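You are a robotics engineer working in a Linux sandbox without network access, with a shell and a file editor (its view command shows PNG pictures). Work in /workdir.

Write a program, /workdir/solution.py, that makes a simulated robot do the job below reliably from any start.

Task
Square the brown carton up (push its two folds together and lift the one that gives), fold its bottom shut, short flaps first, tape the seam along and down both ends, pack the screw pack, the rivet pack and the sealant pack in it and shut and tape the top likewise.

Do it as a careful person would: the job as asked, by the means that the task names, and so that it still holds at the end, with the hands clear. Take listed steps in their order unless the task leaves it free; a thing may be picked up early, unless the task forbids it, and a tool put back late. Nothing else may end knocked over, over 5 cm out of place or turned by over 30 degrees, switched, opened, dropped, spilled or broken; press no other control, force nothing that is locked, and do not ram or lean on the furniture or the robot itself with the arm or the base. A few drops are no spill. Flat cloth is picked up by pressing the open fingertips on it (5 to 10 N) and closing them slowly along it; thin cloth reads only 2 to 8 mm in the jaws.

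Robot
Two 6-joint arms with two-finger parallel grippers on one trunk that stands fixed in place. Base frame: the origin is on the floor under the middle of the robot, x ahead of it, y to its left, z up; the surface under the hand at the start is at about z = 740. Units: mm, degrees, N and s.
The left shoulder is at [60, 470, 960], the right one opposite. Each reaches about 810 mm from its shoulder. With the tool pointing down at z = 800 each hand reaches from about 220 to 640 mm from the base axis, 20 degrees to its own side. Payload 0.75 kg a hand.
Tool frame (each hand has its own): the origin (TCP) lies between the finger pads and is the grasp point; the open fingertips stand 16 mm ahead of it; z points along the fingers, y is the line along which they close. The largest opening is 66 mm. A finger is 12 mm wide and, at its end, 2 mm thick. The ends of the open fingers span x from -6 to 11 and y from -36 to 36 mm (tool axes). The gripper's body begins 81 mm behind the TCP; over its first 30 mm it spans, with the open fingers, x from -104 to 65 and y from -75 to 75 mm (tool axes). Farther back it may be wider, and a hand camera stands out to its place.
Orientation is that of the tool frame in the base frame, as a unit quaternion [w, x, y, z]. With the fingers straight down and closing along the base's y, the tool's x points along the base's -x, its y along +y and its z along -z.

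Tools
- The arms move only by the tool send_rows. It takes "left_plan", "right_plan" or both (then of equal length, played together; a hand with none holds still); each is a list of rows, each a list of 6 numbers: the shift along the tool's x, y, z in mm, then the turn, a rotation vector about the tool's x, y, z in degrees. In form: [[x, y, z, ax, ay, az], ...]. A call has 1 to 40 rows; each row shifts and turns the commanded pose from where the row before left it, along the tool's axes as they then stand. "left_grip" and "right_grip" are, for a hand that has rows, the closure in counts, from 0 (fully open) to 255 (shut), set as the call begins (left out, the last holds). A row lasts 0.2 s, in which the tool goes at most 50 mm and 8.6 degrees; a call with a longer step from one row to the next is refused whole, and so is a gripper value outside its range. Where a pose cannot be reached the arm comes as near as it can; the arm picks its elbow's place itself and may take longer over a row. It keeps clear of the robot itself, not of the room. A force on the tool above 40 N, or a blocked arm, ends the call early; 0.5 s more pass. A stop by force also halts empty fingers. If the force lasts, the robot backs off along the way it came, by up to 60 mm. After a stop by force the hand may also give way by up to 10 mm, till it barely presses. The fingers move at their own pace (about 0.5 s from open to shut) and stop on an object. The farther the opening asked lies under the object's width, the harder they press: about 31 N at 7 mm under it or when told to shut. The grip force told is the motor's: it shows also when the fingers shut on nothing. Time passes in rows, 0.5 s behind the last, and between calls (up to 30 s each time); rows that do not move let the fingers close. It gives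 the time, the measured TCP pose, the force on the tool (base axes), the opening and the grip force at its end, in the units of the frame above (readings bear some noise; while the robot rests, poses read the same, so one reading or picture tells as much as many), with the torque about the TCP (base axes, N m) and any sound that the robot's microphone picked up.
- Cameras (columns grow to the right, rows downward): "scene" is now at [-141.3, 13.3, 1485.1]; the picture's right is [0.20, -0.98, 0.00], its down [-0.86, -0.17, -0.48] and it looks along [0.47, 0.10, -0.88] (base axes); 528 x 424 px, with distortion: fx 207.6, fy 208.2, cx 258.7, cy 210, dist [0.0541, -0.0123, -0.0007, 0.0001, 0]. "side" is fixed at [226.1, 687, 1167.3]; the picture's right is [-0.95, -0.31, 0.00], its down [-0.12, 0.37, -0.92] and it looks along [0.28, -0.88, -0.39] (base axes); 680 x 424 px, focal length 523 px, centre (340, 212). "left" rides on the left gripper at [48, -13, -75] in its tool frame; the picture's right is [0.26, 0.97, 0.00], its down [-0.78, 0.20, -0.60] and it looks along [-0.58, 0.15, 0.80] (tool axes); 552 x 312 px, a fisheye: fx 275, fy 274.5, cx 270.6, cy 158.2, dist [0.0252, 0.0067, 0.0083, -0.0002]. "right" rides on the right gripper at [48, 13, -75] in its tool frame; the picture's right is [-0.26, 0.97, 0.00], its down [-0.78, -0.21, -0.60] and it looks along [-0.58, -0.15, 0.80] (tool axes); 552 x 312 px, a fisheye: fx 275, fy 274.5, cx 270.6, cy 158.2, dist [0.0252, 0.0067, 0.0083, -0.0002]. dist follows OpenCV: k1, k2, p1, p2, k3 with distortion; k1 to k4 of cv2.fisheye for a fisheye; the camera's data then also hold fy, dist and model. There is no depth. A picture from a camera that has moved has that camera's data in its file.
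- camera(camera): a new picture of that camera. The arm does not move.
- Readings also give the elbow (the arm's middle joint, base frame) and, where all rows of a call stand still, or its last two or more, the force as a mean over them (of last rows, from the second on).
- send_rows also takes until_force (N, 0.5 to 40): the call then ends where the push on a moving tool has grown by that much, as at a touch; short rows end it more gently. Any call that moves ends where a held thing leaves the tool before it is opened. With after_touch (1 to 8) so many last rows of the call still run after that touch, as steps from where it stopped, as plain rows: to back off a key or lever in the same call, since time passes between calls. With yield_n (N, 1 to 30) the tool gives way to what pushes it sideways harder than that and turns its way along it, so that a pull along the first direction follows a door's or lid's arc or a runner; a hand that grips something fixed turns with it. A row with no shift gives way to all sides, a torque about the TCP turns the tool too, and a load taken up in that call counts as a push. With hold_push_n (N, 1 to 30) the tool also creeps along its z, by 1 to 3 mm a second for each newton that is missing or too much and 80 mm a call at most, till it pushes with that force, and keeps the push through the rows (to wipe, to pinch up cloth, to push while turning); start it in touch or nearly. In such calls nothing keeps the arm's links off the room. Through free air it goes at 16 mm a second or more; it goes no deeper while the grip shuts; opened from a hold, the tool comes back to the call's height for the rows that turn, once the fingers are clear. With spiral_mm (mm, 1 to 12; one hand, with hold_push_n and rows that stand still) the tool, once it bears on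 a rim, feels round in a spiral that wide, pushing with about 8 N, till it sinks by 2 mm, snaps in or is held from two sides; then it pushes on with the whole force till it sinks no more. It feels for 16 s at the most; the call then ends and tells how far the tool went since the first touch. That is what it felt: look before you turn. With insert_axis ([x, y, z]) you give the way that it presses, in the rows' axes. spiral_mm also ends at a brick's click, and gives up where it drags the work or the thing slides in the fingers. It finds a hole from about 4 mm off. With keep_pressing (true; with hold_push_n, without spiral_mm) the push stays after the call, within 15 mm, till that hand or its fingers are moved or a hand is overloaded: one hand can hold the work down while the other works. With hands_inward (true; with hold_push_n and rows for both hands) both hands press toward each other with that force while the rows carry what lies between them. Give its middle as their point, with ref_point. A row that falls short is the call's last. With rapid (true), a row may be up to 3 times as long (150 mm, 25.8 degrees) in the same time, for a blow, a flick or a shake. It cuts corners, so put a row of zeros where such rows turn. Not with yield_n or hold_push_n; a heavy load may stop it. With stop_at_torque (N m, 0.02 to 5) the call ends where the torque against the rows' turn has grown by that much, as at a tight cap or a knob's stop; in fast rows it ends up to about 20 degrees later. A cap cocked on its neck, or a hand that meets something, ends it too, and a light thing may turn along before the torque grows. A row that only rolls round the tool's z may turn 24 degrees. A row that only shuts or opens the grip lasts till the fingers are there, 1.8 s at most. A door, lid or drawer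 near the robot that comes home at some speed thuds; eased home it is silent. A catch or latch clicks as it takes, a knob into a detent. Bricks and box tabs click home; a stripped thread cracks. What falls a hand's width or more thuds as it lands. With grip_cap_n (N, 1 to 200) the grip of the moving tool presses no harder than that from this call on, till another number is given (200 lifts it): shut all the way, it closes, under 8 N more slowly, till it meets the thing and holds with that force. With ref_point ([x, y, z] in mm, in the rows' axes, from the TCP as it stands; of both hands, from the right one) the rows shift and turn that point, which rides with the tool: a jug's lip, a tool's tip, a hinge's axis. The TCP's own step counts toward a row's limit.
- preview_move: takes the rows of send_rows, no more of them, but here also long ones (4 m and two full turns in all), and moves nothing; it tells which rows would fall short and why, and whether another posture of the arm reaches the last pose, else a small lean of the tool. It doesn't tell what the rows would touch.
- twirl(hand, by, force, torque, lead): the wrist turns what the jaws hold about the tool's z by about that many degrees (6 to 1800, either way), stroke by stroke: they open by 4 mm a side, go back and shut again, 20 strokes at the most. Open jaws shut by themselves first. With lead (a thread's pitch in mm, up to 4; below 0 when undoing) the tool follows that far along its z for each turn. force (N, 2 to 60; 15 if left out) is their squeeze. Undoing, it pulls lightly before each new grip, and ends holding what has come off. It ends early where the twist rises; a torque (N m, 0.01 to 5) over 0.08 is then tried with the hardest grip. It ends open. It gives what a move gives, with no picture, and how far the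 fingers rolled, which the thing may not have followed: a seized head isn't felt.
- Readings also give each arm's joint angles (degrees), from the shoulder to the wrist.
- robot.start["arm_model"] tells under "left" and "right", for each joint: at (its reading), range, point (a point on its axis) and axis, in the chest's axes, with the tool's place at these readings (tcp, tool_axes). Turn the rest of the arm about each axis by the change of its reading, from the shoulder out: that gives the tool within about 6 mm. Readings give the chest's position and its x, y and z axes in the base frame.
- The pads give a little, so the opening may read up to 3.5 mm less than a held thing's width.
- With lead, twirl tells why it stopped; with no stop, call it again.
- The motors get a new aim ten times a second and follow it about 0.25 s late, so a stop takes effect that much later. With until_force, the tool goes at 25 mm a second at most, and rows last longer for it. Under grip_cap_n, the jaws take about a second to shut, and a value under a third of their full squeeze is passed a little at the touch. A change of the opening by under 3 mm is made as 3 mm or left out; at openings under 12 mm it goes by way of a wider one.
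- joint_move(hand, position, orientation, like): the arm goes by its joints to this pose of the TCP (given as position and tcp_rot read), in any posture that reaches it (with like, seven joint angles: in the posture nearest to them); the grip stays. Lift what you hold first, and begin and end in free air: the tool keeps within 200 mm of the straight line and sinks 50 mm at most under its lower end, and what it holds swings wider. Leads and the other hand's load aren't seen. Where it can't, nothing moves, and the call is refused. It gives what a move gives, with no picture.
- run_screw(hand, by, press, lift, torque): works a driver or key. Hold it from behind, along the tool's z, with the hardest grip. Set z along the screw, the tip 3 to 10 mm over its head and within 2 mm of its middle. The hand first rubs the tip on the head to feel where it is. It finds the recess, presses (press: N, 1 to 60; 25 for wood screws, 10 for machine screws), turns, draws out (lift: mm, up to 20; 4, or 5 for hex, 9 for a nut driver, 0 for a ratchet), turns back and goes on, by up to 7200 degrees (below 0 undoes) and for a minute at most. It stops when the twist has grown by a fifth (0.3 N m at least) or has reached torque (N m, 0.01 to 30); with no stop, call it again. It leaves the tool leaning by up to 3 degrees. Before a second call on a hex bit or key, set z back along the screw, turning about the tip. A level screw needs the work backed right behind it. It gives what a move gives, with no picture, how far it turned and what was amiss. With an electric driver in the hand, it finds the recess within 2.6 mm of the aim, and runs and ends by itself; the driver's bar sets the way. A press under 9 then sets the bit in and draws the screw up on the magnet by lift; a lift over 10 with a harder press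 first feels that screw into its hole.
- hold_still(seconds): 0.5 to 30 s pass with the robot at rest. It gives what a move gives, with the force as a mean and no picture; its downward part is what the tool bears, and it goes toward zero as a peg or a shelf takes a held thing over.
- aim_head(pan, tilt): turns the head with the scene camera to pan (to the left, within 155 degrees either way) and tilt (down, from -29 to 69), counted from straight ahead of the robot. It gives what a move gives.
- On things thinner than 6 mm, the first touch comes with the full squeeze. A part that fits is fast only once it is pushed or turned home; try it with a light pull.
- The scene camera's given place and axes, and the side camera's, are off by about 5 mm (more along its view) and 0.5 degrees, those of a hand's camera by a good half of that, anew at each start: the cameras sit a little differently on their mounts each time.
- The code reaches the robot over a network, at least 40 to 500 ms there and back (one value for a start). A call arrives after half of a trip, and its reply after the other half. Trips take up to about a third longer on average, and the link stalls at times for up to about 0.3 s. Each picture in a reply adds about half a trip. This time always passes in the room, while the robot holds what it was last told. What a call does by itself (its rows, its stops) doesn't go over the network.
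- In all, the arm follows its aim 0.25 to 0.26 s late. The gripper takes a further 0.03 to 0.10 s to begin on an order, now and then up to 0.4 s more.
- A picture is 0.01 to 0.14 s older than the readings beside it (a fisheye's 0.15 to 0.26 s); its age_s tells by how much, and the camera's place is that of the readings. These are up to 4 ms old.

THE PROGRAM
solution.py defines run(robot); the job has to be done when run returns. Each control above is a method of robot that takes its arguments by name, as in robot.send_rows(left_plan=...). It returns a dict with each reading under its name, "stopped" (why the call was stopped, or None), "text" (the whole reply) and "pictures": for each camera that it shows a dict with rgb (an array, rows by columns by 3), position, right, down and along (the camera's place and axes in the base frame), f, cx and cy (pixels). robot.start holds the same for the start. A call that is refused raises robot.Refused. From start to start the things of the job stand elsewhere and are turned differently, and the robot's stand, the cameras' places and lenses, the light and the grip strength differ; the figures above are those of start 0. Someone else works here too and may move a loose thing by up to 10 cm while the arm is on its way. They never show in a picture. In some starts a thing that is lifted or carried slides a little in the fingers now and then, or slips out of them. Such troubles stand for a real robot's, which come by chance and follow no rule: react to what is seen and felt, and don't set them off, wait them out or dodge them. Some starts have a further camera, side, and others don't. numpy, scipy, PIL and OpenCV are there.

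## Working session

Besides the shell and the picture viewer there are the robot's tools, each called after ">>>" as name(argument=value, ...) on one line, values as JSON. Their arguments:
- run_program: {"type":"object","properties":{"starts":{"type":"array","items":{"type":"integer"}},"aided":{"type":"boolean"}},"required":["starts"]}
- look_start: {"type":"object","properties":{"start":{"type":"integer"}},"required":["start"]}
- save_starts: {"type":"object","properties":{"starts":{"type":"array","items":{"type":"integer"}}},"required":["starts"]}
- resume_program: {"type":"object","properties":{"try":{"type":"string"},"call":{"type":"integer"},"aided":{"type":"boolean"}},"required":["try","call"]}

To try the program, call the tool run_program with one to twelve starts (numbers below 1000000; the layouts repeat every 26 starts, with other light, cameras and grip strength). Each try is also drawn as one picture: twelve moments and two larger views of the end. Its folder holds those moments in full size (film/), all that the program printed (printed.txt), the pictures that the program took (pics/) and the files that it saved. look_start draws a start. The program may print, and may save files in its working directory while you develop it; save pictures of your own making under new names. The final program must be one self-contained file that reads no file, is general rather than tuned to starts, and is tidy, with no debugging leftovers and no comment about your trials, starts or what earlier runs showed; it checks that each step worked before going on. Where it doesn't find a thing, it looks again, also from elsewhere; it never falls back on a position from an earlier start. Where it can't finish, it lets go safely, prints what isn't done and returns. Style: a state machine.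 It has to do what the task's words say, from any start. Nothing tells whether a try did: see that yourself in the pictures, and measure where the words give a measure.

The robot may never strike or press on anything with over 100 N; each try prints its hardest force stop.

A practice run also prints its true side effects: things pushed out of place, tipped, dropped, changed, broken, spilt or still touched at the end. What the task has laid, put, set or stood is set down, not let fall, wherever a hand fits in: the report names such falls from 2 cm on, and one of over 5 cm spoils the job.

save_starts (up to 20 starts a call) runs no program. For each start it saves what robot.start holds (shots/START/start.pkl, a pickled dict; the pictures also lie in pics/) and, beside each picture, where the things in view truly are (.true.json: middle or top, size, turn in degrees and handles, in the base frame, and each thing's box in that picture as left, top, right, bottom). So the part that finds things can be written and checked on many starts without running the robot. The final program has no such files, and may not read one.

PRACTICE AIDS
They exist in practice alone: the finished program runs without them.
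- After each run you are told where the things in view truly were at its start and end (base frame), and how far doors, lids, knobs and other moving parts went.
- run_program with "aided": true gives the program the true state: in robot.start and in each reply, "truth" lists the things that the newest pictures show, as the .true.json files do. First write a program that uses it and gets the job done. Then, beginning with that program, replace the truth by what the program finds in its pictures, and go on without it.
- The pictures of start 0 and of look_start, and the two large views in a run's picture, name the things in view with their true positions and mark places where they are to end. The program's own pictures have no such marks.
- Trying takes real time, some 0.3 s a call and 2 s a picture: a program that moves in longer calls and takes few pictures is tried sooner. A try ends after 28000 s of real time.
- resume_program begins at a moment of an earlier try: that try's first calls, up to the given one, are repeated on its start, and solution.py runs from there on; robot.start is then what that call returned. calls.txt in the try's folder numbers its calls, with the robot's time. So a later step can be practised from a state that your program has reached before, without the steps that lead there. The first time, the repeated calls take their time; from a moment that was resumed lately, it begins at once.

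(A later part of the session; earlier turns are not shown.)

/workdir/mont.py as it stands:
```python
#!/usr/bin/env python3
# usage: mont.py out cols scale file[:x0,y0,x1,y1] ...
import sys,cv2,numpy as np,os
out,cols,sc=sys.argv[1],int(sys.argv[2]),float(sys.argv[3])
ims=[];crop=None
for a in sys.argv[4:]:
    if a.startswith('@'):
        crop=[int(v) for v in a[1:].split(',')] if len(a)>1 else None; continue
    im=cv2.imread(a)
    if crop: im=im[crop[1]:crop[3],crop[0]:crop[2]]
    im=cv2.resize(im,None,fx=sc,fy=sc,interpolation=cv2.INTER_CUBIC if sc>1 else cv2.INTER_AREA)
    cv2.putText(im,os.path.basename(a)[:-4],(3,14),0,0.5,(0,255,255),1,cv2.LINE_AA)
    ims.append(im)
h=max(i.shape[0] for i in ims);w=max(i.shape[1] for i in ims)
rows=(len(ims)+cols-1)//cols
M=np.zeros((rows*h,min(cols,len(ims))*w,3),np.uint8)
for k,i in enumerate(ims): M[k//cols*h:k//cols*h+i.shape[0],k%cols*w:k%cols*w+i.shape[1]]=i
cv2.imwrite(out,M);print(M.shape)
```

```bash
cd /workdir && cat src/base.py src/arms.py
```

```text
import functools
import itertools

import numpy as np
import cv2
from scipy.optimize import least_squares
from scipy.spatial.transform import Rotation

X, Y, Z = np.eye(3)
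HANDS = ("left", "right")


def vec(*a):
    return np.array(a, float)


def unit(v):
    v = np.asarray(v, float)
    return v / np.linalg.norm(v)


def turn(axis, degrees):
    x, y, z = unit(axis)
    K = np.array([[0, -z, y], [z, 0, -x], [-y, x, 0]])
    return np.eye(3) + sind(degrees) * K + (1 - cosd(degrees)) * (K @ K)


def rotvec(R):
    return np.degrees(Rotation.from_matrix(R).as_rotvec())


def from_rotvec(w):
    return Rotation.from_rotvec(np.radians(w)).as_matrix()


def wrap(a, period=360.0):
    return (a + period / 2) % period - period / 2


def sind(a):
    return np.sin(np.radians(a))


def cosd(a):
    return np.cos(np.radians(a))


def heading(v):
    return np.degrees(np.arctan2(v[1], v[0]))


def axes(z, x=None, y=None):
    """Orientation with the given z axis and its x (or y) axis as near as can be to the one given."""
    z = unit(z)
    y = unit(np.cross(z, x)) if y is None else unit(np.asarray(y) - z * (z @ np.asarray(y)))
    return np.column_stack([np.cross(y, z), y, z])


class Pose:
    wrench = np.zeros(6)

    def __init__(self, p=(0, 0, 0), R=None):
        self.p = np.array(p, float)
        self.R = np.eye(3) if R is None else np.array(R, float)

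    def __matmul__(self, other):
        if isinstance(other, Pose):
            return Pose(self.p + self.R @ other.p, self.R @ other.R)
        return np.asarray(other, float) @ self.R.T + self.p

    def __add__(self, shift):
        return Pose(self.p + shift, self.R)

    def inv(self):
        return Pose(-self.R.T @ self.p, self.R.T)

    def toward(self, other, share):
        return Pose(self.p + share * (other.p - self.p), self.R @ from_rotvec(share * rotvec(self.R.T @ other.R)))

    def about(self, point, axis, degrees):
        T = turn(axis, degrees)
        return Pose(point + T @ (self.p - point), T @ self.R)

    def back(self, mm):
        return Pose(self.p - mm * self.R[:, 2], self.R)

    def pushing(self, force, point=None):
        """The same pose, with the tool exerting a further force there (at a point; by default at the TCP)."""
        pose, lever = Pose(self.p, self.R), (np.zeros(3) if point is None else point - self.p) / 1000
        pose.wrench = self.wrench + np.r_[force, np.cross(lever, force)]
        return pose


# ---------------------------------------------------------------- arm geometry

UPPER_ARM, UPPER_BEND, FOREARM, WRIST_TO_TCP = 305.9, 11.31, 300.0, 199.8
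JOINT_LOW = vec(-175, -104, 2, -175, -105, -175)
JOINT_HIGH = vec(175, 70, 178, 175, 126, 175)
SHOULDER = {"left": vec(60, 470, 960), "right": vec(60, -470, 960)}
MIRROR = {"left": vec(-1, 1, 1, -1, 1, -1), "right": np.ones(6)}


def arm_points(hand, q):
    """Elbow, wrist and tool pose for six joint angles."""
    q = q * MIRROR[hand]
    R = turn(Z, q[0]) @ turn(Y, q[1])
    elbow = SHOULDER[hand] + R @ turn(Y, UPPER_BEND) @ Z * UPPER_ARM
    R = R @ turn(Y, q[2])
    wrist = elbow + R[:, 2] * FOREARM
    R = R @ turn(Z, q[3]) @ turn(Y, q[4]) @ turn(Z, q[5])
    return elbow, wrist, Pose(wrist + R[:, 2] * WRIST_TO_TCP, R)


def joint_torques(hand, q, wrench):
    """Joint torques (N m) with which the tool exerts a force and a moment about its TCP."""
    elbow, wrist, tool = arm_points(hand, q)
    side, forearm = turn(Z, q[0] * MIRROR[hand][0]) @ Y, unit(wrist - elbow)
    lines = np.array([Z, side, side, forearm, turn(forearm, q[3] * MIRROR[hand][3]) @ side, tool.R[:, 2]])
    levers = (tool.p - np.array([SHOULDER[hand], SHOULDER[hand], elbow, wrist, wrist, wrist])) / 1000
    return MIRROR[hand] * (lines * (np.cross(levers, wrench[:3]) + wrench[3:])).sum(1)


def postures(hand, pose):
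    """Both wrist postures that put the tool at a pose; none if it is out of reach."""
    w = pose.p - pose.R[:, 2] * WRIST_TO_TCP - SHOULDER[hand]
    d = np.linalg.norm(w)
    if not 40 < d < UPPER_ARM + FOREARM:
        return []
    q1 = heading(w)
    at_shoulder = np.degrees(np.arccos((UPPER_ARM ** 2 + d * d - FOREARM ** 2) / (2 * UPPER_ARM * d)))
    at_elbow = np.degrees(np.arccos((d * d - UPPER_ARM ** 2 - FOREARM ** 2) / (2 * UPPER_ARM * FOREARM)))
    q2 = np.degrees(np.arctan2(np.hypot(w[0], w[1]), w[2])) - at_shoulder - UPPER_BEND
    q3 = at_elbow + UPPER_BEND
    M = (turn(Z, q1) @ turn(Y, q2 + q3)).T @ pose.R
    q5 = np.degrees(np.arccos(np.clip(M[2, 2], -1, 1)))
    q4, q6 = heading(M[:, 2]), heading((-M[2, 0], M[2, 1]))
    return [vec(q1, q2, q3, q4, q5, q6) * MIRROR[hand],
            vec(q1, q2, q3, wrap(q4 + 180), -q5, wrap(q6 + 180)) * MIRROR[hand]]
# ---------------------------------------------------------------- moving the arms

OPEN, SHUT = 66.0, 0.0
PARK = vec(0, -15, 85, 0, 95, 0)
FINGERTIP = vec(3, 0, 16)
STIFFNESS = vec(1.4, 4.2, 3.5, 1.15, 2.6, 0.5)      # N m for each degree that a joint gives way
FRICTION = vec(0.25, 0.9, 0.55, 0.25, 0.3, 0.5)     # degrees by which a joint trails its command
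MOST_TRIM = vec(4, 2, 2, 3, 2, 3)


class Trouble(Exception):
    """A step cannot be done as planned."""


def tip_at(point, R):
    """Tool pose that puts the middle between the fingertips at a point."""
    return Pose(np.asarray(point, float) - R @ FINGERTIP, R)


class Arms:
    """Moves the tools to true poses: the joints' zero errors, friction and give are made up for in the commands."""

    def __init__(self, robot):
        self.robot = robot
        self.zero, self.give, self.drift = ({h: np.zeros(6) for h in HANDS} for _ in range(3))
        self.friction = {h: FRICTION for h in HANDS}
        self.read(robot.start)
        self.command, self.goal, self.unsettled = dict(self.reading), {h: self.joints(h) for h in HANDS}, set(HANDS)

    def read(self, reply):
        self.reading = {h: Pose(reply[h + "_position"], Rotation.from_quat(np.roll(reply[h + "_tcp_rot"], -1)).as_matrix())
                        for h in HANDS}
        self.angles = {h: np.delete(np.array(reply[h + "_joint angles"], float), 2) for h in HANDS}
        self.force = {h: np.array(reply[h + "_contact_force"], float) for h in HANDS}
        self.width = {h: reply[h + "_gripper_width"] for h in HANDS}
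        self.heard = " ".join(line for line in reply.get("text", "").splitlines() if "heard" in line)

    def joints(self, hand):
        """The true joint angles."""
        q = self.angles[hand]
        options = postures(hand, self.reading[hand]) or [q]
        return min((q + wrap(o - q) for o in options), key=lambda o: np.abs(o - q).sum()) + self.zero[hand]

    def at(self, hand):
        return arm_points(hand, self.joints(hand))[2]

    def aim(self, hand):
        return arm_points(hand, self.goal[hand])[2]

    def solve(self, hand, pose, near, margin=2.0):
        """The joint angles within their ranges that reach a pose and are nearest to `near`; None if there are none."""
        options = [wrap(q - self.zero[hand]) for q in postures(hand, pose)]
        options = [q + self.zero[hand] for q in options if (q > JOINT_LOW + margin).all() and (q < JOINT_HIGH - margin).all()]
        return min(options, key=lambda q: np.abs(q - near).sum(), default=None)

    def posture(self, hand, pose, near=PARK):
        q = self.solve(hand, pose, near)
        if q is None:
            raise Trouble(f"the {hand} hand cannot get to {pose.p.round()}")
        return q

    def leg(self, now, goals, step, swing):
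        """Joint angles, row by row, that take the hands to their next waypoints together.

        A pose is approached along a straight line, a set of joint angles by turning the joints evenly."""
        count = 1
        while True:
            rows, worst = {}, 0.0
            for h, goal in goals.items():
                rows[h], q = [], now[h]
                begin = before = arm_points(h, q)[2]
                for share in np.arange(1, count + 1) / count:
                    if isinstance(goal, Pose):
                        pose = begin.toward(goal, share)
                        after = self.solve(h, pose, q)
                        if after is None or count > 60 and np.abs(after - q).max() > 60:
                            raise Trouble(f"the {h} hand cannot get to {goal.p.round()}")
                    else:
                        after = now[h] + share * (goal - now[h])
                        pose = arm_points(h, after)[2]
                    worst = max(worst, np.linalg.norm(pose.p - before.p) / step, np.abs(after - q).max() / 15,
                                np.linalg.norm(rotvec(before.R.T @ pose.R)) / swing)
                    rows[h].append(after)
                    q, before = after, pose
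            if worst <= 1.02:
                return rows
            count = int(np.ceil(count * worst))

    def plan(self, paths, step, swing, trim):
        """The poses to command, row by row, for the hands' waypoints; and the goal, give and drift at their end."""
        now, give, drift = ({h: state[h] for h in paths} for state in (self.goal, self.give, self.drift))
        lines = {h: [self.command[h]] for h in paths}
        for k in range(max(map(len, paths.values()), default=0)):
            goals = {h: path[min(k, len(path) - 1)] for h, path in paths.items()}
            for h, rows in self.leg(now, goals, step, swing).items():
                wanted = joint_torques(h, rows[-1], getattr(goals[h], "wrench", Pose.wrench)) / STIFFNESS + trim.get(h, 0)
                for share, q in zip(np.arange(1, len(rows) + 1) / len(rows), rows):
                    now[h], drift[h] = q, np.clip(drift[h] + (q - now[h]), -1, 1)
                    q = q + give[h] + share * (wanted - give[h]) + drift[h] * self.friction[h] - self.zero[h]
                    q[2] = max(q[2], UPPER_BEND + 6)
                    lines[h].append(arm_points(h, np.clip(q, JOINT_LOW + 0.5, JOINT_HIGH - 0.5))[2])
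                give[h] = wanted
        return lines, (now, give, drift)

    def move(self, step=35.0, swing=7.0, grip=None, wait=0, options=None, trim=None, **paths):
        """Sends the hands along their waypoints; `grip` gives openings in mm. False if the move was cut short."""
        lines, ends = self.plan({h: p if isinstance(p, list) else [p] for h, p in paths.items()}, step, swing, trim or {})
        rows = {h: [] for h in {*paths, *(grip or {})}}
        for k in range(max(map(len, lines.values()), default=1) - 1):
            steps = {h: lines[h][k].inv() @ lines[h][k + 1] if h in lines else Pose() for h in rows}
            count = 1 + int(max(max(np.linalg.norm(s.p) / min(2 * step + 5, 49), np.linalg.norm(rotvec(s.R)) / 8.5) for s in steps.values()))
            for h, whole in steps.items():
                parts = [Pose().toward(whole, i / count).inv() @ Pose().toward(whole, (i + 1) / count) for i in range(count)]
                rows[h] += [[*part.p.tolist(), *rotvec(part.R).tolist()] for part in parts]
        rows = {h: r + [[0.0] * 6] * max(wait, not r) for h, r in rows.items()}
        arguments = {**(options or {}), **{h + "_grip": int(round(255 * (1 - w / OPEN))) for h, w in (grip or {}).items()}}
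        heard = ""
        for first in range(0, max(map(len, rows.values())), 40):
            reply = self.robot.send_rows(**arguments, **{h + "_plan": r[first:first + 40] for h, r in rows.items()})
            self.read(reply)
            self.heard = heard = heard + self.heard
            if reply["stopped"] or "out of reach" in reply["text"]:
                for h in HANDS:
                    if h in rows or h in str(reply["stopped"]):
                        self.command[h], self.goal[h], self.give[h] = self.reading[h], self.joints(h), np.zeros(6)
                self.unsettled = set(HANDS)
                return False
        for state, end in zip((self.goal, self.give, self.drift, self.command), (*ends, {h: line[-1] for h, line in lines.items()})):
            state.update(end)
        return True

    def go(self, *limits, **more):
        if not self.move(*limits, **more):
            raise Trouble("an arm was stopped on its way")

    def steer(self, **paths):
        """Takes the hands through close waypoints, one call each: by what they have fallen short is added to the next command."""
        trim = {h: np.zeros(6) for h in paths}
        for k in range(max(map(len, paths.values()))):
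            trim = {h: np.clip(t + self.goal[h] - self.joints(h), -MOST_TRIM, MOST_TRIM) for h, t in trim.items()}
            if not self.move(step=12, swing=5, trim=trim, **{h: path[min(k, len(path) - 1)] for h, path in paths.items()}):
                return False
        return True

    def settle(self, *hands):
        """In free air: comes up to the present aim from both sides, to learn the friction and what a stop has left in the command."""
        aims, errors = {h: self.goal[h] for h in hands if h in self.unsettled}, []
        for side in (1, -1) if aims else ():
            self.move(step=20, swing=4, **{h: [q + side * vec(2, -3, 3, 3, 3, 3), q] for h, q in aims.items()})
            errors.append({h: self.joints(h) - q for h, q in aims.items()})
        for h, q in aims.items():
            commanded = q + self.drift[h] * self.friction[h] - self.zero[h]
            self.command[h] = arm_points(h, commanded + (errors[0][h] + errors[1][h]) / 2)[2]
            self.friction[h] = np.clip(self.friction[h] + 0.35 * self.drift[h] * (errors[0][h] - errors[1][h]), 0, 2 * FRICTION)
            self.unsettled.discard(h)
```

```bash
cd /workdir && cat src/shapes.py src/flaps.py src/senses.py exp/aid.py exp/dev.py; cat last.sh dry.py
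```

```text
# ---------------------------------------------------------------- shapes of things

BENCH, TABLE = 740.0, 833.0             # heights of the work bench and of the robot's own table
BOARD, FLAP = 3.6, 86.0
END, SIDE, RIM = 121.8, 86.8, 46.8      # from the carton's middle to its end walls, long walls and short flaps' creases
LEFT, RIGHT, NEAR, FAR = range(4)
PACKS = {"screw pack": vec(50, 26, 20), "rivet pack": vec(35, 24, 18), "sealant pack": vec(67.5, 20, 17)}
CORNERS = np.array(list(itertools.product((-1, 1), repeat=3)), float)


def on_bench(x, y, yaw):
    return Pose((x, y, BENCH), turn(Z, yaw))


def yaw_of(pose):
    return heading(pose.R[:, 0])


class Block:
    """A box, given by the pose of its middle and its half sizes."""

    def __init__(self, pose, half):
        self.pose, self.half = pose, np.asarray(half, float)

    def corners(self):
        return self.pose @ (CORNERS * self.half)

    def footprint(self):
        """Points all over its middle plane."""
        x, y = np.meshgrid(*(np.linspace(-h, h, 2 + int(h / 10)) for h in self.half[:2]))
        return self.pose @ np.stack([x.ravel(), y.ravel(), 0 * x.ravel()], 1)

    def distance(self, points):
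        d = np.abs((points - self.pose.p) @ self.pose.R) - self.half
        return (np.linalg.norm(np.maximum(d, 0), axis=-1) + np.minimum(d.max(-1), 0)).min()


ROBOT_TABLE = Block(Pose((-300, 0, TABLE - 100)), (500, 900, 100))


def clearance(points, blocks):
    return min((block.distance(points) for block in blocks), default=np.inf)


def pack_block(name, pose):
    return Block(pose + PACKS[name][2] * Z, PACKS[name])


def flat_block(pose):
    return Block(pose @ Pose((86, 0, 10)), (208, 137, 10))


def gun_blocks(pose):
    return [Block(pose @ Pose(middle), half) for middle, half in
            (((37, 9, 0), (50, 52, 29)), ((-85, -18, 0), (70, 12, 29)), ((115, -35, 0), (40, 30, 29)))]


@functools.cache
def hand_points(opening):
    """Points on the surface of a gripper, in its tool frame."""
    g = opening / 2
    parts = [[(16, -2, 10, s * g, s * (g + 2)), (-21, -14, 17, s * (g + 4), s * (g + 16)), (-72, -24, 26, s * (g + 8), s * (g + 36))]
             for s in (-1, 1)]
    parts += [[(-77, -30, 30, -62, 62), (-98, -32, 32, -62, 62)], [(-70, 36, 62, -24, 24), (-95, 36, 65, -24, 24)],
              [(-96, -104, -65, -21, 21), (-136, -110, -36, -21, 21)], [(-98, -36, 22, -25, 25), (-160, -28, 28, -28, 28), (-220, -28, 28, -28, 28)]]
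    slices = [np.add(a, f * np.subtract(b, a)) for part in parts for a, b in zip(part, part[1:]) for f in np.linspace(0, 1, 4)]
    return np.array([(x, y, z) for z, x0, x1, y0, y1 in slices for x in np.linspace(x0, x1, 3) for y in np.linspace(y0, y1, 2 + int(abs(y1 - y0) / 40))])


class Carton:
    """The opened carton. Its frame lies amid the walls: x along the long ones, y across them, z toward the `upper` flaps.

    `corner` is the angle between the near and the left wall. Flaps are listed left, right, near, far; 90 is shut."""

    def __init__(self, place, lying=0, corner=90.0, upper=(0, 0, 0, 0), lower=0.0):
        self.place, self.lying, self.corner, self.upper, self.lower = place, lying, corner, np.array(upper, float), lower

    def but(self, **changes):
        return Carton(**{**vars(self), **changes})

    def pose(self):
        if self.lying:
            return self.place @ Pose((0, 0, BOARD + (SIDE - BOARD / 2) * sind(self.corner)), turn(X, 90))
        return self.place + (RIM + BOARD + max(FLAP * cosd(self.lower), BOARD / 2)) * Z

    def top(self):
        return self.pose() + RIM * Z

    def panels(self):
        """The four walls, each followed by its upper and its lower flap."""
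        pose, across, panels = self.pose(), vec(cosd(self.corner), sind(self.corner), 0), []
        for k, (middle, along) in enumerate(((-120 * X, across), (120 * X, -across), (-85 * across, -X), (85 * across, X))):
            out, length, crease = np.cross(Z, along), (85, 120)[k // 2], RIM + BOARD * (k // 2)
            wall = pose @ Pose(middle + out * BOARD / 2, np.column_stack([along, out, Z]))
            panels.append(Block(wall, (length + BOARD / 2, BOARD / 2, crease)))
            for s, angle in ((1, self.upper[k]), (-1, self.lower)):
                flap = wall @ Pose((0, 0, s * crease), turn(X, s * angle)) @ Pose((0, 0, s * FLAP / 2))
                panels.append(Block(flap, (length - 3, BOARD / 2, FLAP / 2)))
        return panels
# ---------------------------------------------------------------- tool poses
# Frames of the carton have x along the seam to the right, y away from the robot and z up; `top` lies amid its upper opening.
# The left hand works the left short flap and the near long one, the right hand the other two.

OWN_SIDE = {"left": -1, "right": 1}
ROLLER, ROLLER_RADIUS = vec(141.5, -51, 0), 12.5      # these points are in the tape gun's frame
GUN_HANDLE, GUN_BALANCE, GUN_WEIGHT = vec(-43, -17.9, -2), vec(20, 0, 0), 4.5
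PAD_TWIST = 12.0                                      # degrees that the gun turns between the pads for each N m


def slanted(hand, tilt, camera_side=-X):
    """A tool that points down and leans out over its own end of the carton."""
    return axes((-OWN_SIDE[hand] * sind(tilt), 0, -cosd(tilt)), x=camera_side)


def touching(frame, point, R, force=(0, 0, 0)):
    """Tool pose with the fingertips exerting a force at a point, all given in a frame."""
    return (frame @ tip_at(point, R)).pushing(frame.R @ force, frame @ point)


def on_pack(pack, pitch=0, lean=0, roll=0):
    """The jaws close across a pack; the tool is pitched along it, and leans across it where that is the only way to reach."""
    R = turn(X, lean) @ turn(Y, pitch) @ turn(Z, roll) @ axes(-Z, x=X)
    return pack @ Pose(22 * Z - R @ (3, 0, 9), R)


def on_flat(point, force=(0, 0, 0)):
    """The right hand's fingertips on a point of the flat carton, the tool leaning toward its shoulder."""
    out = (point - SHOULDER["right"]) * (1, 1, 0)
    tilt = np.interp(np.linalg.norm(out), (480, 720), (5, 45))
    return touching(Pose(), point, axes(sind(tilt) * unit(out) - cosd(tilt) * Z, x=-out), force)


def on_left_fold(flat, gap=0.0, height=0.0, tilt=13, force=(0, 0, 0)):
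    return touching(flat, vec(-END - 3 - gap, 0, 7 * sind(tilt) + height), slanted("left", tilt), force)


def on_right_fold(flat, corner, tilt, force=0.0, gap=0.0):
    """The sides of the right hand's fingers bear on the fold that rises, pushing along the carton's diagonal."""
    fold, R = vec(END, 0, 4) + (np.interp(corner, (20, 80), (168, 175)) + gap) * vec(cosd(corner), 0, sind(corner)), slanted("right", tilt, X)
    contact = vec(np.interp(corner, (20, 60), (-5, -7)), 0, np.interp(corner, (20, 60), (9, 0)))
    return (flat @ Pose(fold - R @ contact, R)).pushing(-force * flat.R @ vec(cosd(corner / 2), 0, sind(corner / 2)))


def pinching(carton, hand):
    """A hand holds its long flap from above."""
    s, (x, height, tilt) = OWN_SIDE[hand], dict(left=(-85, 56, 48), right=(25, 36, 10))[hand]
    point = s * vec(85 * cosd(carton.corner), 85 * sind(carton.corner) + BOARD / 2, 0) + (x, 0, RIM + height)
    return carton.pose() @ Pose(point, slanted(hand, tilt, s * X))


def on_short_flap(top, hand, angle, y=0.0, tilt=None, gap=4.0, force=0.0):
    s = OWN_SIDE[hand]
    along, inward = vec(-s * sind(angle), 0, cosd(angle)), vec(-s * cosd(angle), 0, -sind(angle))
    point = vec(s * END, y, 0) + np.interp(angle, (30, 80), (70, 55)) * along - gap * inward
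    return touching(top, point, slanted(hand, tilt or 48 - angle / 6), force * inward)


def on_long_flap(top, hand, angle, spread=0.0, gap=6.0, force=0.0):
    """With the fingers spread, only the outer one bears on the flap."""
    s = OWN_SIDE[hand]
    along, inward = vec(0, -s * sind(angle), cosd(angle)), vec(0, -s * cosd(angle), -sind(angle))
    point = vec(s * 80, s * (SIDE - spread / 2), BOARD) + np.interp(angle, (20, 80), (66, 54)) * along - gap * inward
    return touching(top, point, slanted(hand, 35), force * inward)


def forking(top, hand, angle, force=0.0):
    """The jaws lie on both faces of the long flap, and the inner finger bears on the short flap."""
    s = OWN_SIDE[hand]
    point = vec(s * (END - 45 * sind(angle)), s * SIDE, 7 + 45 * cosd(angle))
    return touching(top, point, slanted(hand, 50), -force * Z)


def on_far_corner(top, height=0.0, force=0.0):
    """The left hand lies low behind the seam and holds the shut carton down."""
    return touching(top, vec(-95, 58, 12.4 + height), turn(Z, -34) @ slanted("left", 70), -force * Z)


def on_end_wall(place, hand, y, z, roll, gap=0.0, force=0.0):
    s = OWN_SIDE[hand]
    R = turn(Y, -5 * s) @ turn(X, roll) @ axes(-s * X, x=-Z)
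    return touching(place, vec(s * (END + 3 + gap), y, z), R, -s * force * X)


def holding_gun(gun, droop=0.0):
    return gun @ Pose(GUN_HANDLE, axes((sind(droop), 0, -cosd(droop)), x=X)).back(9)


def carrying_gun(gun, droop=0.0):
    return holding_gun(gun, droop).pushing(GUN_WEIGHT * Z, gun @ GUN_BALANCE)


def rolling(top, x, z, lean, push=(0, 0)):
    """The gun's roller lies across the seam at x, z over the shut flaps and pushes along x and z; its handle leans to the left."""
    R, roller = top.R @ axes(-Y, x=(sind(lean), 0, -cosd(lean))), top @ (x, 0, z + 1.5 * BOARD)
    gun, force = Pose(roller - R @ ROLLER, R), top.R @ (push[0], 0, push[1])
    handle, balance = gun @ GUN_HANDLE, gun @ GUN_BALANCE
    torque = (np.cross(roller - handle, force) + np.cross(balance - handle, GUN_WEIGHT * Z)) @ R[:, 2] / 1000
    return holding_gun(gun).about(handle, R[:, 2], PAD_TWIST * torque).pushing(GUN_WEIGHT * Z, balance).pushing(force, roller)
# ---------------------------------------------------------------- knowing where things are

def in_clear_view(pixels):
    """Which pixels of a hand camera's picture lie beside the fingers."""
    u, v = pixels[..., 0], pixels[..., 1]
    return (np.abs(u - 275) < 265) & (v > 8) & (v < 304) & ((v < 80) | (np.abs(u - 272) < 60 + 0.2 * v))


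class Senses:
    def __init__(self, robot):
        self.robot = robot
        self.arms = Arms(robot)
        self.mount, self.scene_error = dict(MOUNT), np.zeros(6)
        self.flat, self.carton, self.gun, self.packs = None, None, None, {}

    def look(self, camera):
        view = View(self.robot.camera(camera=camera)["pictures"][camera])
        view.pose = nudge(view.pose, self.scene_error) if camera == "scene" else self.arms.at(camera) @ self.mount[camera]
        return view

    def park(self, *hands):
        self.arms.move(step=42, **{h: PARK for h in hands})
        self.arms.settle(*hands)

    def survey(self):
        self.robot.aim_head(pan=-20, tilt=50)
        self.park(*HANDS)
        self.flat = search_flat(self.look("scene"))
        return self.calibrate

    def see_flat(self):
        self.flat = search_flat(self.look("scene"))
        return self.flat

    def viewpoints(self, hand):
        """Joint angles from which a hand's camera sees the flat carton, each as unlike the ones before as can be."""
        view, middle = View(self.robot.start["pictures"][hand]), self.flat @ FLAT_MIDDLE
        found, random = [], np.random.default_rng(0)
        for *eye, roll, nod in random.uniform((220, -560, 1020, 0, 4), (520, 160, 1180, 360, 18), (1500, 5)):
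            tool = Pose(eye, axes(middle - eye, x=turn(Z, roll) @ X)) @ MOUNT[hand].inv()
            tool = tool.about(vec(*eye), tool.R[:, 1], -nod)
            q = self.arms.solve(hand, tool, PARK, margin=12)
            if q is None or q[4] < 25 or abs(q[3]) > 70 or abs(q[5]) > 120 or tool.p[0] > 520:
                continue
            view.pose = tool @ MOUNT[hand]
            seen = in_clear_view(view.project(self.flat @ FLAT_TOP.points)).mean()
            found.append((np.linalg.norm(middle - eye) / 600 - seen, q))
        found, chosen = [q for _, q in sorted(found, key=lambda f: f[0])[:60]], []
        while found and len(chosen) < 9:
            chosen.append(max(found, key=lambda q: min((np.abs((q - c) * (2, 1, 1, 1, 1, 0.5)).sum() for c in chosen), default=0)))
        return sorted(chosen[:6], key=lambda q: q[5]) + chosen[6:]

    def calibrate(self):
        fit = Calibration(self.look("scene"), self.flat)
        for hand in HANDS:
            for q in self.viewpoints(hand):
                self.arms.move(step=45, **{hand: q})
                fit.add(hand, self.arms.joints(hand), self.look(hand))
                if sum(shot[0] == hand for shot in fit.shots) == 6:
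                    break
            self.park(hand)
        log(np.array(fit.solve()), fit.zero, fit.flat.p)
        self.arms.zero, self.mount, self.scene_error, self.flat = fit.zero, fit.mount, fit.scene_error, fit.flat
        return self.clear_bench
# truth-backed seeing and a runner with checkpoints
from geo import *
import dev, traceback
def fake(j): return j.robot.r.__class__.__name__=='Fake'
def truth_carton(S,old=None,off=-3*X):
    t=S['brown carton']; f=vec(*t['centre'])+off
    th=next((S[k]['now'] for k in('left wall','right wall') if k in S),180-S['back wall']['now'] if 'back wall' in S else 90)
    ang=lambda names:[S[n+' flap']['now'] if n+' flap' in S else (old.upper[k] if old else 0) for k,n in enumerate(names)]
    if t['tilt']<20: return Carton(on_bench(*f[:2],t['yaw'])@Pose((85*cosd(th),0,0)),1,th)
    yaw=wrap(t['yaw']+80,180)-80; P=on_bench(*f[:2],yaw); half=vec(85*cosd(th),85*sind(th)+1.8,0)
    if abs(wrap(t['yaw']-yaw))<90 and f[2]>830: return Carton(P@Pose(half),0,th,ang(['left bottom','right bottom','front bottom','back bottom']),0)
    return Carton(P@Pose(half*(1,-1,1)),0,180-th,ang(['left top','right top','back top','front top']),90)
def see_carton(j):
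    peek(j,'scene',*(['side'] if 'side' in j.robot.start['pictures'] else []))
    if not fake(j) and 'brown carton' in j.robot.seen:
        c=j.carton; j.carton=n=truth_carton(j.robot.seen,c,getattr(j,'off',-3*X)); d=c.place.inv()@n.place
        log(f'      carton {ints(n.place.p[:2])} y{yaw_of(n.place):.0f} moved {ints(d.p[:2])} {yaw_of(d):.0f}')
    return j.carton
Job.see_carton=see_carton
def see_packs(j):
    j.robot.camera(camera='scene')
    for n in PACKS:
        t=j.robot.seen.get(n)
        if t and not(fake(j) and n in j.packs):
            c=t['centre']; j.packs[n]=Pose(vec(c[0],c[1],TABLE if c[2]>820 else BENCH)+getattr(j,'off',-3*X),turn(Z,t['yaw']+90)); log('     ',n,ints(c),t['yaw']+90,t['tilt'])
Job.see_packs=see_packs
_see_flat=Job.see_flat
def see_flat(j):
    if fake(j): j.flat=FLAT_PLACE if hasattr(j,'_f') else j.flat; j._f=1; return j.flat
    r=_see_flat(j); tell(j); return r
Job.see_flat=see_flat
def play(j,first,last=None):
    s=getattr(j,first)
    try:
        while s:
            n=s.__name__; log('--',n); s=s(); mark(j,'after '+n)
            if n==last: break
    except Exception: log(traceback.format_exc()[-700:]); fake(j) and traceback.print_exc(); peek(j,'scene')
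# loads the sources into one namespace
import sys, pickle, json, os, glob
ORDER=open('/workdir/src/ORDER').read().split()
for _n in ORDER: exec(compile(open(f'/workdir/src/{_n}.py').read(),f'/workdir/src/{_n}.py','exec'))
np.set_printoptions(precision=1,suppress=True,linewidth=200)
def log(*a):
    with open('log.txt','a') as f: print(*a,file=f)
def short(n): return ''.join('K' if w=='back' else w[0] for w in n.split())
class Proxy:
    """counts and logs the calls, keeps pictures with the calibrated state"""
    def __init__(s,robot): s.r=robot; s.start=robot.start; s.Refused=robot.Refused; s.n=0; s.job=None; s.seen={}; s.quiet=False; s.ex=[]; s.clock=0
    def __getattr__(s,name):
        def call(**kw):
            r=getattr(s.r,name)(**kw); s.n+=1; j=s.job
            if name=='camera':
                c=kw['camera']; p=r['pictures'][c]; T=r.get('truth') or []
                T={t['name'].replace('brown carton ',''):t for t in (T['things'] if isinstance(T,dict) else T)}; s.seen.update(T)
                cv2.imwrite(f'p{s.n:03d}_{c}.png',np.asarray(p['rgb'])[:,:,::-1])
                pickle.dump(dict(pic=p,truth=T,cam=c,at={h:j.arms.at(h) for h in HANDS},q={h:j.arms.joints(h) for h in HANDS},w=j.arms.width,state=state(j)[0]),open(f'p{s.n:03d}_{c}.pkl','wb'))
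            elif name=='send_rows':
                s.seen={}; s.clock=r['clock']
                s.ex+=[l.replace('the force on the tool ','').split('; the comm')[0].replace('approached as far as the arm can','').replace(' (1 is at the shoulder)','').replace('(the readings are from after the stop)','') for l in r['text'].split('\n') if not l.startswith(('clock','left_','right_','chest','head','left joints','right joints','stops so far'))]
            return r
        return call
def ints(v): return '['+' '.join(str(int(round(x))) for x in v)+']'
_move=Arms.move
def _logged(a,*p,**k):
    P=a.robot; P.ex=[]; ok=_move(a,*p,**k); o=f"#{P.n} t{P.clock:.0f}"
    for h in HANDS:
        if h in k or h in (k.get('grip') or {}):
            T,G=a.at(h),a.aim(h); o+=f" {h[0].upper()}{ints(T.p)} e{ints(T.p-G.p)} a{np.linalg.norm(rotvec(G.R.T@T.R)):.0f} F{ints(a.force[h])} w{a.width[h]:.0f}"
            if ok: open('joints2.txt','a').write(json.dumps([h,P.n,a.goal[h].tolist(),a.joints(h).tolist(),a.give[h].tolist(),a.drift[h].tolist(),a.force[h].tolist()])+'\n')
    if any(P.ex) or not P.quiet: log(o,*P.ex)
    return ok
Arms.move=_logged
def state(j): return {k:v for k,v in j.__dict__.items() if k not in('robot','arms')},{k:v for k,v in j.arms.__dict__.items() if k in('zero','command','angles','goal','give','drift','unsettled','friction')}
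def begin(robot,resume=None):
    P=Proxy(robot); j=Job(P); P.job=j
    if resume:
        P.n,(a,b)=pickle.load(open(glob.glob(f'/workdir/runs/{resume[0]}*/ck_{resume[1]}.pkl')[0],'rb')); j.__dict__.update(a); j.arms.__dict__.update(b)
        if 'goal' not in b:
            for h in HANDS: j.arms.goal[h]=min(postures(h,b['command'][h]),key=lambda q:np.abs(q-b.get('angles',j.arms.angles)[h]).sum())+b['zero'][h]
    return j
def mark(j,name=''):
    j.arms.read(j.robot.hold_still(seconds=0.5)); pickle.dump((j.robot.n,state(j)),open(f'ck_{j.robot.n}.pkl','wb')); log('== checkpoint',j.robot.n,name)
def peek(j,*cams):
    for c in cams: j.robot.camera(camera=c)
    tell(j)
def tell(j):
    o=f'   truth@{j.robot.n}:'
    for n,t in sorted(j.robot.seen.items()):
        if 'now' in t and (abs(t['now'])>2.5 and short(n)!='Kw'): o+=f" {short(n)}={t['now']:.0f}"
        elif n in('brown carton','red tape gun'): o+=f" [{n.split()[-1]} {' '.join(str(int(x)) for x in t['centre'])} y{t['yaw']:.0f} t{t['tilt']:.0f}]"
    log(o)
def load(f):
    d=pickle.load(open(f,'rb')); v=View(d['pic']); c=d['cam']; s=d['state']
    if c=='scene': v.pose=nudge(v.pose,s['scene_error'])
    elif c!='side': v.pose=d['at'][c]@s['mount'][c]
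    return v,d
def aim_cam(j,hand,eye,at,nod=8,near=None):
    best=None
    for roll in range(0,360,10):
        T=Pose(eye,axes(vec(*at)-eye,x=turn(Z,roll)@X))@MOUNT[hand].inv(); T=T.about(vec(*eye),T.R[:,1],-nod)
        q=j.arms.solve(hand,T,PARK,margin=8)
        if q is None or q[4]<15: continue
        c=np.abs(q-PARK).sum()-T.p[2]
        if best is None or c<best[0]: best=(c,q)
    return best[1]
def true_box(j,cam='scene'):
    "frame of the standing carton from the truth: centre on the bench, x along the seam to the right; and the wall angle"
    peek(j,cam); S=j.robot.seen; f=vec(*S['brown carton']['centre'])-3*X; yaw=S['brown carton']['yaw']
    th=next((S[k]['now'] for k in('left wall','right wall') if k in S),90)
    return on_bench(*f[:2],yaw)@Pose((0,86.8,0)),th

def true_top(j,cam='scene'):
    "frame of the upper opening from the truth (standing carton, either end up)"
    peek(j,cam); S=j.robot.seen; c={k:vec(*S[n]['centre']) for k,n in dict(f='brown carton',K='back wall',l='left wall',r='right wall').items() if n in S}
    m=(c['f']+c['K'])/2 if 'K' in c and 'f' in c else (c['l']+c['r'])/2
    yaw=wrap(S['brown carton']['yaw']+80,180)-80
    return on_bench(*(m+getattr(j,'off',-3*X))[:2],yaw)+(183.2 if m[2]>830 else 99)*Z
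#!/bin/bash
# show the log of the newest run and make a montage of its pictures: last.sh cols scale [glob]
cd $(ls -d /workdir/runs/*/ | sort | tail -1); pwd; cut -c1-${W:-230} log.txt
python3 -c "import cv2,numpy;cv2.imwrite(\"/workdir/v/a.png\",numpy.zeros((8,8,3),numpy.uint8))"; [ -n "$1" ] && /workdir/mont.py /workdir/v/a.png $1 $2 $4 ${3:-p[0-9]*.png}
#!/usr/bin/env python3
# kinematic dry run of solution.py: prints the joint angles after each move with -v
import sys,os,runpy; sys.path.insert(0,'/workdir/exp'); os.makedirs('/tmp/dry',exist_ok=True); os.chdir('/tmp/dry'); open('log.txt','w')
import dev; from dev import *
class Fake:
    Refused=KeyError
    def __init__(s):
        s.start=pickle.load(open('/workdir/shots/75/start.pkl' if os.path.exists('/workdir/shots/75') else '/workdir/shots/23/start.pkl','rb')); s.a=Arms(s); s.t=0
    def reply(s,**k):
        r=dict(s.start,text='',stopped=None,clock=s.t)
        for h in HANDS:
            c=s.a.command[h]; q=s.a.angles[h]
            r.update({h+'_position':c.p,h+'_tcp_rot':np.roll(Rotation.from_matrix(c.R).as_quat(),1),h+'_joint angles':np.insert(q,2,0),h+'_gripper_width':s.a.width[h]})
        return r
    def send_rows(s,**k):
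        o=''; QQ={}
        for h in HANDS:
            if h+'_grip' in k: s.a.width[h]=66*(1-k[h+'_grip']/255)
            Q=[]
            for row in k.get(h+'_plan',[]):
                s.a.command[h]=nudge(s.a.command[h],row); s.a.reading[h]=s.a.command[h]; s.a.angles[h]=s.a.joints(h); Q.append(s.a.angles[h])
            if Q: QQ[h]=Q=np.array(Q); n=len(Q); o+=f' {h[0]} {s.a.command[h].p.round()} {Q[-1].round()} |J5|>{np.abs(Q[:,4]).min():.0f}'
        s.t+=n*.2+.7
        import geo
        best=min(geo.apart(*[geo.body(h,QQ[h][i] if h in QQ else s.a.angles[h],s.a.width[h]) for h in HANDS]) for i in range(n))
        if best[0]<25: print(f't{s.t:.0f} !! arms gap',*best)
        if '-v' in sys.argv: print(f't{s.t:.0f}',' '.join(o.replace('.','').split()))
        return s.reply()
    def camera(s,camera):
        r=s.reply(); r['pictures']=dict(r['pictures']); r['pictures'].setdefault(camera,r['pictures']['scene']); r['truth']=s.truth; return r
    def __getattr__(s,n): return s.reply
F=Fake(); b=dev.begin
def begin(robot,resume=None):
    F.truth=[]
    if resume: F.truth=[t for f in sorted(glob.glob(f'/workdir/runs/{resume[0]}*/p[0-9]*.pkl')) if int(f.split('/p')[-1][:3])<=resume[1] for t in pickle.load(open(f,'rb'))['truth'].values()]
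    j=b(robot,resume); F.a.command=dict(j.arms.command); F.a.angles=dict(j.arms.angles)
    F.a.reading=dict(F.a.command)
    for h in HANDS: F.a.angles[h]=F.a.joints(h)
    j.arms.read(F.reply()); return j
dev.begin=begin
runpy.run_path('/workdir/solution.py')['run'](F); print('dry ok, time',round(F.t))
```

>>> resume_program(try="010_start75", call=33, aided=true)

```text
start 75: the program ran to its end; ended at 243 s after 83 calls; force stops 0; side effects: parcel back bottom is still touched; parcel screws is still touched; parcel rivets is still touched; parcel sealant is still touched; picture: runs/060_start75/film.png
truly, at the start (base frame, mm): brown carton middle [426.0, -145.0, 742.0], turned -90.0 degrees; screw pack middle [327.0, 110.0, 760.0], turned -103.0 degrees; brown carton inside top [382.0, -145.0, 828.0], turned -90.0 degrees; rivet pack middle [467.0, 156.0, 758.0], turned -95.0 degrees; sealant pack middle [556.0, 111.0, 757.0], turned -10.0 degrees; brown carton left wall middle [426.0, -110.0, 749.0], turned to 2.0 degrees (shut 90.0, open 0.0); brown carton left bottom flap middle [336.0, -110.0, 749.0], turned to 0.0 degrees (shut 90.0, open 0.0); brown carton front bottom flap middle [333.0, -145.0, 742.0], turned to 0.0 degrees (shut 90.0, open 0.0); brown carton back wall middle [427.0, -315.0, 752.0], turned to 178.0 degrees (shut 90.0, open 0.0); brown carton back bottom flap middle [334.0, -315.0, 752.0], turned to 0.0 degrees (shut 90.0, open 0.0); brown carton left top flap middle [516.0, -109.0, 749.0], turned to 0.0 degrees (shut 90.0, open 0.0); brown carton front top flap middle [520.0, -144.0, 742.0], turned to 0.0 degrees (shut 90.0, open 0.0); brown carton right bottom flap middle [338.0, -350.0, 745.0], turned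 to -0.0 degrees (shut 90.0, open 0.0); brown carton right wall middle [428.0, -350.0, 745.0], turned to 2.0 degrees (shut 90.0, open 0.0); brown carton back top flap middle [521.0, -314.0, 752.0], turned to 0.0 degrees (shut 90.0, open 0.0); brown carton right top flap middle [517.0, -349.0, 745.0], turned to -0.0 degrees (shut 90.0, open 0.0)
truly, at the end (base frame, mm): brown carton middle [352.0, -154.0, 877.0], turned -75.0 degrees; screw pack middle [85.0, -1.0, 853.0], turned -90.0 degrees; brown carton inside top [436.0, -132.0, 921.0], turned -75.0 degrees; rivet pack middle [81.0, 104.0, 851.0], turned -90.0 degrees; sealant pack middle [85.0, -106.0, 850.0], turned 90.0 degrees; brown carton back bottom flap middle [497.0, -247.0, 970.0], turned to 0.4 degrees (shut 90.0, open 0.0); brown carton right bottom flap middle [455.0, -318.0, 967.0], turned to -0.0 degrees (shut 90.0, open 0.0); brown carton back wall middle [497.0, -247.0, 876.0], turned to 138.5 degrees (shut 90.0, open 0.0); brown carton right wall middle [455.0, -318.0, 877.0], turned to 41.5 degrees (shut 90.0, open 0.0); brown carton back top flap middle [497.0, -247.0, 783.0], turned to -0.0 degrees (shut 90.0, open 0.0); brown carton right top flap middle [455.0, -318.0, 787.0], turned to 0.5 degrees (shut 90.0, open 0.0); brown carton front bottom flap middle [353.0, -154.0, 971.0], turned to 0.4 degrees (shut 90.0, open 0.0); brown carton left bottom flap middle [395.0, -83.0, 967.0], turned to 0.0 degrees (shut 90.0, open 0.0); brown carton left wall middle [395.0, -83.0, 877.0], turned to 41.5 degrees (shut 90.0, open 0.0); brown carton front top flap middle [353.0, -154.0, 783.0], turned to 1.2 degrees (shut 90.0, open 0.0); brown carton left top flap middle [395.0, -83.0, 787.0],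 turned to -0.5 degrees (shut 90.0, open 0.0)
truly, parts that move: brown carton left wall turns from 90 (shut) to 0 (open) degrees: 2 at the start, 2 to 60.2 on the way, 41.5 at the end; brown carton left bottom flap turns from 90 (shut) to 0 (open) degrees: 0 at the start, 0 to 0 on the way, 0 at the end; brown carton front bottom flap turns from 90 (shut) to 0 (open) degrees: 0 at the start, 0 to 0.4 on the way, 0.4 at the end; brown carton back wall turns from 90 (shut) to 0 (open) degrees: 178 at the start, 119.8 to 178 on the way, 138.5 at the end; brown carton back bottom flap turns from 90 (shut) to 0 (open) degrees: 0 at the start, -8.1 to 0.4 on the way, 0.4 at the end; brown carton left top flap turns from 90 (shut) to 0 (open) degrees: 0 at the start, -0.5 to 0 on the way, -0.5 at the end; brown carton front top flap turns from 90 (shut) to 0 (open) degrees: 0 at the start, 0 to 1.6 on the way, 1.2 at the end; brown carton right bottom flap turns from 90 (shut) to 0 (open) degrees: -0 at the start, -0 to -0 on the way, -0 at the end
```

```bash
cd /workdir && ./last.sh | sed 's/\[gun[^]]*\]//'
```

```text
/workdir/runs/060_start75
-- clear_bench
      screw pack [327 110 760] -13.0 0
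      rivet pack [467 156 758] -5.0 0
      sealant pack [556 111 757] 80.0 0
screw pack left 0 180 [ 80.   0. 833.] 0.0
#35 t70 L[326 110 917] e[-1 1 -4] a0 F[1 -1 2] w66
#36 t71 L[328 110 918] e[1 1 -3] a0 F[-4 4 -1] w66
#37 t73 L[326 110 922] e[-1 1 1] a0 F[4 -6 -1] w66
#38 t75 L[326 108 807] e[-1 -2 1] a0 F[1 -1 2] w66
#39 t76 L[325 109 799] e[-2 -1 0] a0 F[1 -1 2] w66
#40 t77 L[327 109 770] e[0 -1 -1] a0 F[0 0 2] w66
#41 t79 L[327 109 770] e[0 0 -1] a0 F[0 1 5] w50
#42 t81 L[325 110 917] e[-2 1 -4] a1 F[0 -1 -6] w50
#43 t84 L[84 1 928] e[1 1 -6] a1 F[0 8 -3] w50
#44 t85 L[84 -1 872] e[1 -1 -4] a1 F[0 -1 0] w50
#45 t86 L[84 0 863] e[1 0 -1] a1 F[0 0 4] w50
#46 t87 L[85 -1 861] e[2 -1 -3] a1 F[1 0 1] w66
#47 t95 L[370 472 1172] e[-4 2 -2] a2 F[3 0 2] w66
== checkpoint 48 after clear_bench
-- clear_bench
      screw pack [85 -1 853] 0.0 0
      rivet pack [467 156 758] -5.0 0
      sealant pack [556 111 757] 80.0 0
rivet pack left 0 180 [ 80. 105. 833.] 0.0
#50 t100 L[465 153 922] e[-2 -2 1] a1 F[-6 5 0] w66
#51 t101 L[464 154 807] e[-3 -2 1] a1 F[2 0 2] w66
#52 t102 L[466 155 797] e[-1 0 -2] a0 F[1 0 1] w66
#53 t104 L[469 155 773] e[2 -1 2] a1 F[2 -1 2] w66
#54 t105 L[469 154 773] e[2 -1 2] a1 F[-2 1 4] w46
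#55 t107 L[465 154 916] e[-2 -2 -5] a1 F[0 1 -5] w46
#56 t111 L[84 104 935] e[1 -1 1] a1 F[2 -7 -1] w46
#57 t112 L[84 105 875] e[1 0 -1] a1 F[0 0 1] w46
#58 t114 L[83 105 866] e[0 0 2] a1 F[-1 2 9] w46
#59 t115 L[85 105 862] e[2 0 -2] a1 F[-1 0 2] w66
#60 t121 L[370 472 1173] e[-4 2 -2] a2 F[0 0 -4] w66
== checkpoint 61 after clear_bench
-- clear_bench
      screw pack [85 -1 853] 0.0 0
      rivet pack [82 104 851] 0.0 0
      sealant pack [556 111 757] 80.0 0
sealant pack left 27 180 [  80. -105.  833.] 180.0
#63 t126 L[551 116 917] e[-3 -2 -1] a1 F[-11 5 -1] w66
#64 t128 L[551 115 802] e[-4 -3 -1] a1 F[1 0 2] w66
#65 t129 L[553 116 797] e[-1 -2 1] a0 F[1 0 2] w66
#66 t130 L[552 117 766] e[-3 0 -2] a0 F[-7 3 2] w66
#67 t131 L[552 118 765] e[-2 1 -4] a0 F[-2 2 3] w38
#68 t134 L[552 117 913] e[-3 -1 -5] a1 F[-2 1 -4] w38
#69 t142 L[73 -106 927] e[0 -1 -4] a1 F[1 12 -2] w38
#70 t144 L[74 -105 860] e[0 0 -14] a2 F[-1 -11 1] w38
#71 t145 L[74 -104 858] e[1 1 -4] a1 F[0 9 3] w38
#72 t146 L[74 -105 855] e[1 0 -6] a2 F[0 7 1] w66
#74 t156 L[369 472 1173] e[-5 2 -2] a1 F[4 0 4] w66
== checkpoint 75 after clear_bench
-- clear_bench
      screw pack [85 -1 853] 0.0 0
      rivet pack [82 104 851] 0.0 0
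      sealant pack [85 -106 850] 180.0 0
== checkpoint 77 after clear_bench
-- shift_flat
   truth@78: [carton 426 -145 742 y-90 t0] 
[26.1 36.8  0. ] 9.918084492479295
#79 t162 R[422 -382 819] e[-3 3 -2] a1 F[0 -1 1] w0
#80 t165 R[456 -376 778] e[-3 5 -3] a1 F[0 0 -3] w0
#81 t168 R[372 -472 1178] e[-2 -2 3] a1 F[-1 0 -3] w0
== checkpoint 82 after shift_flat
-- shift_flat
   truth@83: [carton 409 -143 742 y-79 t0] 
[25.3 33.   0. ] -0.9081192215150224
#84 t173 R[416 -215 818] e[-5 1 -3] a0 F[1 1 2] w0
#85 t177 R[449 -176 774] e[-2 -1 -7] a1 F[0 -1 -4] w0
#86 t180 R[371 -472 1176] e[-3 -2 1] a1 F[1 1 -1] w0
== checkpoint 87 after shift_flat
-- shift_flat
   truth@88: [carton 450 -106 742 y-84 t0] 
[-6.7 -2.4  0. ] 4.5926470303232065
== checkpoint 89 after shift_flat
-- square
#90 t188 L[432 32 828] e[-2 -3 0] a0 F[-7 7 0] w45 R[472 -414 828] e[-4 3 -4] a1 F[1 0 2] w45
#91 t189 R[476 -417 827] e[-1 1 -5] a1 F[-5 1 1] w45
#92 t191 R[474 -414 830] e[-2 3 -2] a1 F[6 -1 -2] w45
#93 t192 L[435 28 768] e[1 -3 2] a1 F[-1 2 2] w45 R[475 -414 768] e[-1 -1 -1] a0 F[0 0 2] w45
#94 t195 L[436 21 757] e[1 2 -1] a1 F[-7 10 5] w45 R[473 -401 760] e[-2 0 -1] a0 F[1 -1 2] w45
#95 t196 L[435 20 757] e[1 2 0] a1 F[-8 25 5] w45 R[472 -401 760] e[-3 0 -1] a0 F[1 -19 3] w45
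   truth@96: [carton 451 -106 742 y-85 t0] 
#97 t201 L[437 22 758] e[2 1 -1] a1 F[6 3 1] w45 R[470 -377 846] e[-2 -5 0] a0 F[-1 -8 0] w45
   truth@98: [carton 448 -107 743 y-84 t0] lw=35 rw=35
415.93095053091133 13.109686307881532
#100 t213 L[436 22 758] e[1 2 -1] a0 F[-7 8 7] w45 R[472 -382 832] e[-1 0 0] a0 F[-2 0 2] w45
   truth@101: [carton 447 -107 742 y-84 t0] lw=30  rw=30
#102 t216 L[431 37 874] e[-2 -2 -4] a0 F[-1 0 -3] w45 R[471 -395 960] e[-3 0 0] a0 F[1 0 -3] w45
#103 t220 L[371 473 1174] e[-3 3 -1] a1 F[5 0 4] w45 R[369 -472 1179] e[-5 -2 4] a1 F[2 -1 -2] w45
   truth@104: [carton 447 -107 742 y-84 t0]  rw=29
      carton [452 -181] y-84 moved [4 -2] 1
== checkpoint 105 after square
-- stand
#106 t226 R[319 -297 942] e[0 -2 5] a1 F[3 3 0] w50
#107 t228 R[318 -296 836] e[0 -1 1] a1 F[0 1 2] w50
   truth@108: [carton 447 -107 742 y-84 t0] lw=29  rw=29
#109 t230 R[381 -288 827] e[1 0 2] a1 F[-2 0 4] w50
   truth@110: [carton 447 -107 742 y-84 t0] lw=28 rw=28
#111 t232 R[383 -289 828] e[3 0 3] a1 F[-2 0 3] w3
   truth@112: Kbf=-8 [carton 449 -104 746 y-85 t3] lw=24 rw=24
#113 t240 R[498 -269 973] e[-2 0 -3] a0 F[-7 -2 -3] w3
#114 t241 R[501 -269 960] e[1 -1 1] a0 F[2 1 6] w3
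   truth@115: [carton 352 -154 877 y-75 t90] lw=42 rw=42
      carton [422 -200] y-75 moved [5 -3] -0
== checkpoint 116 after stand
```

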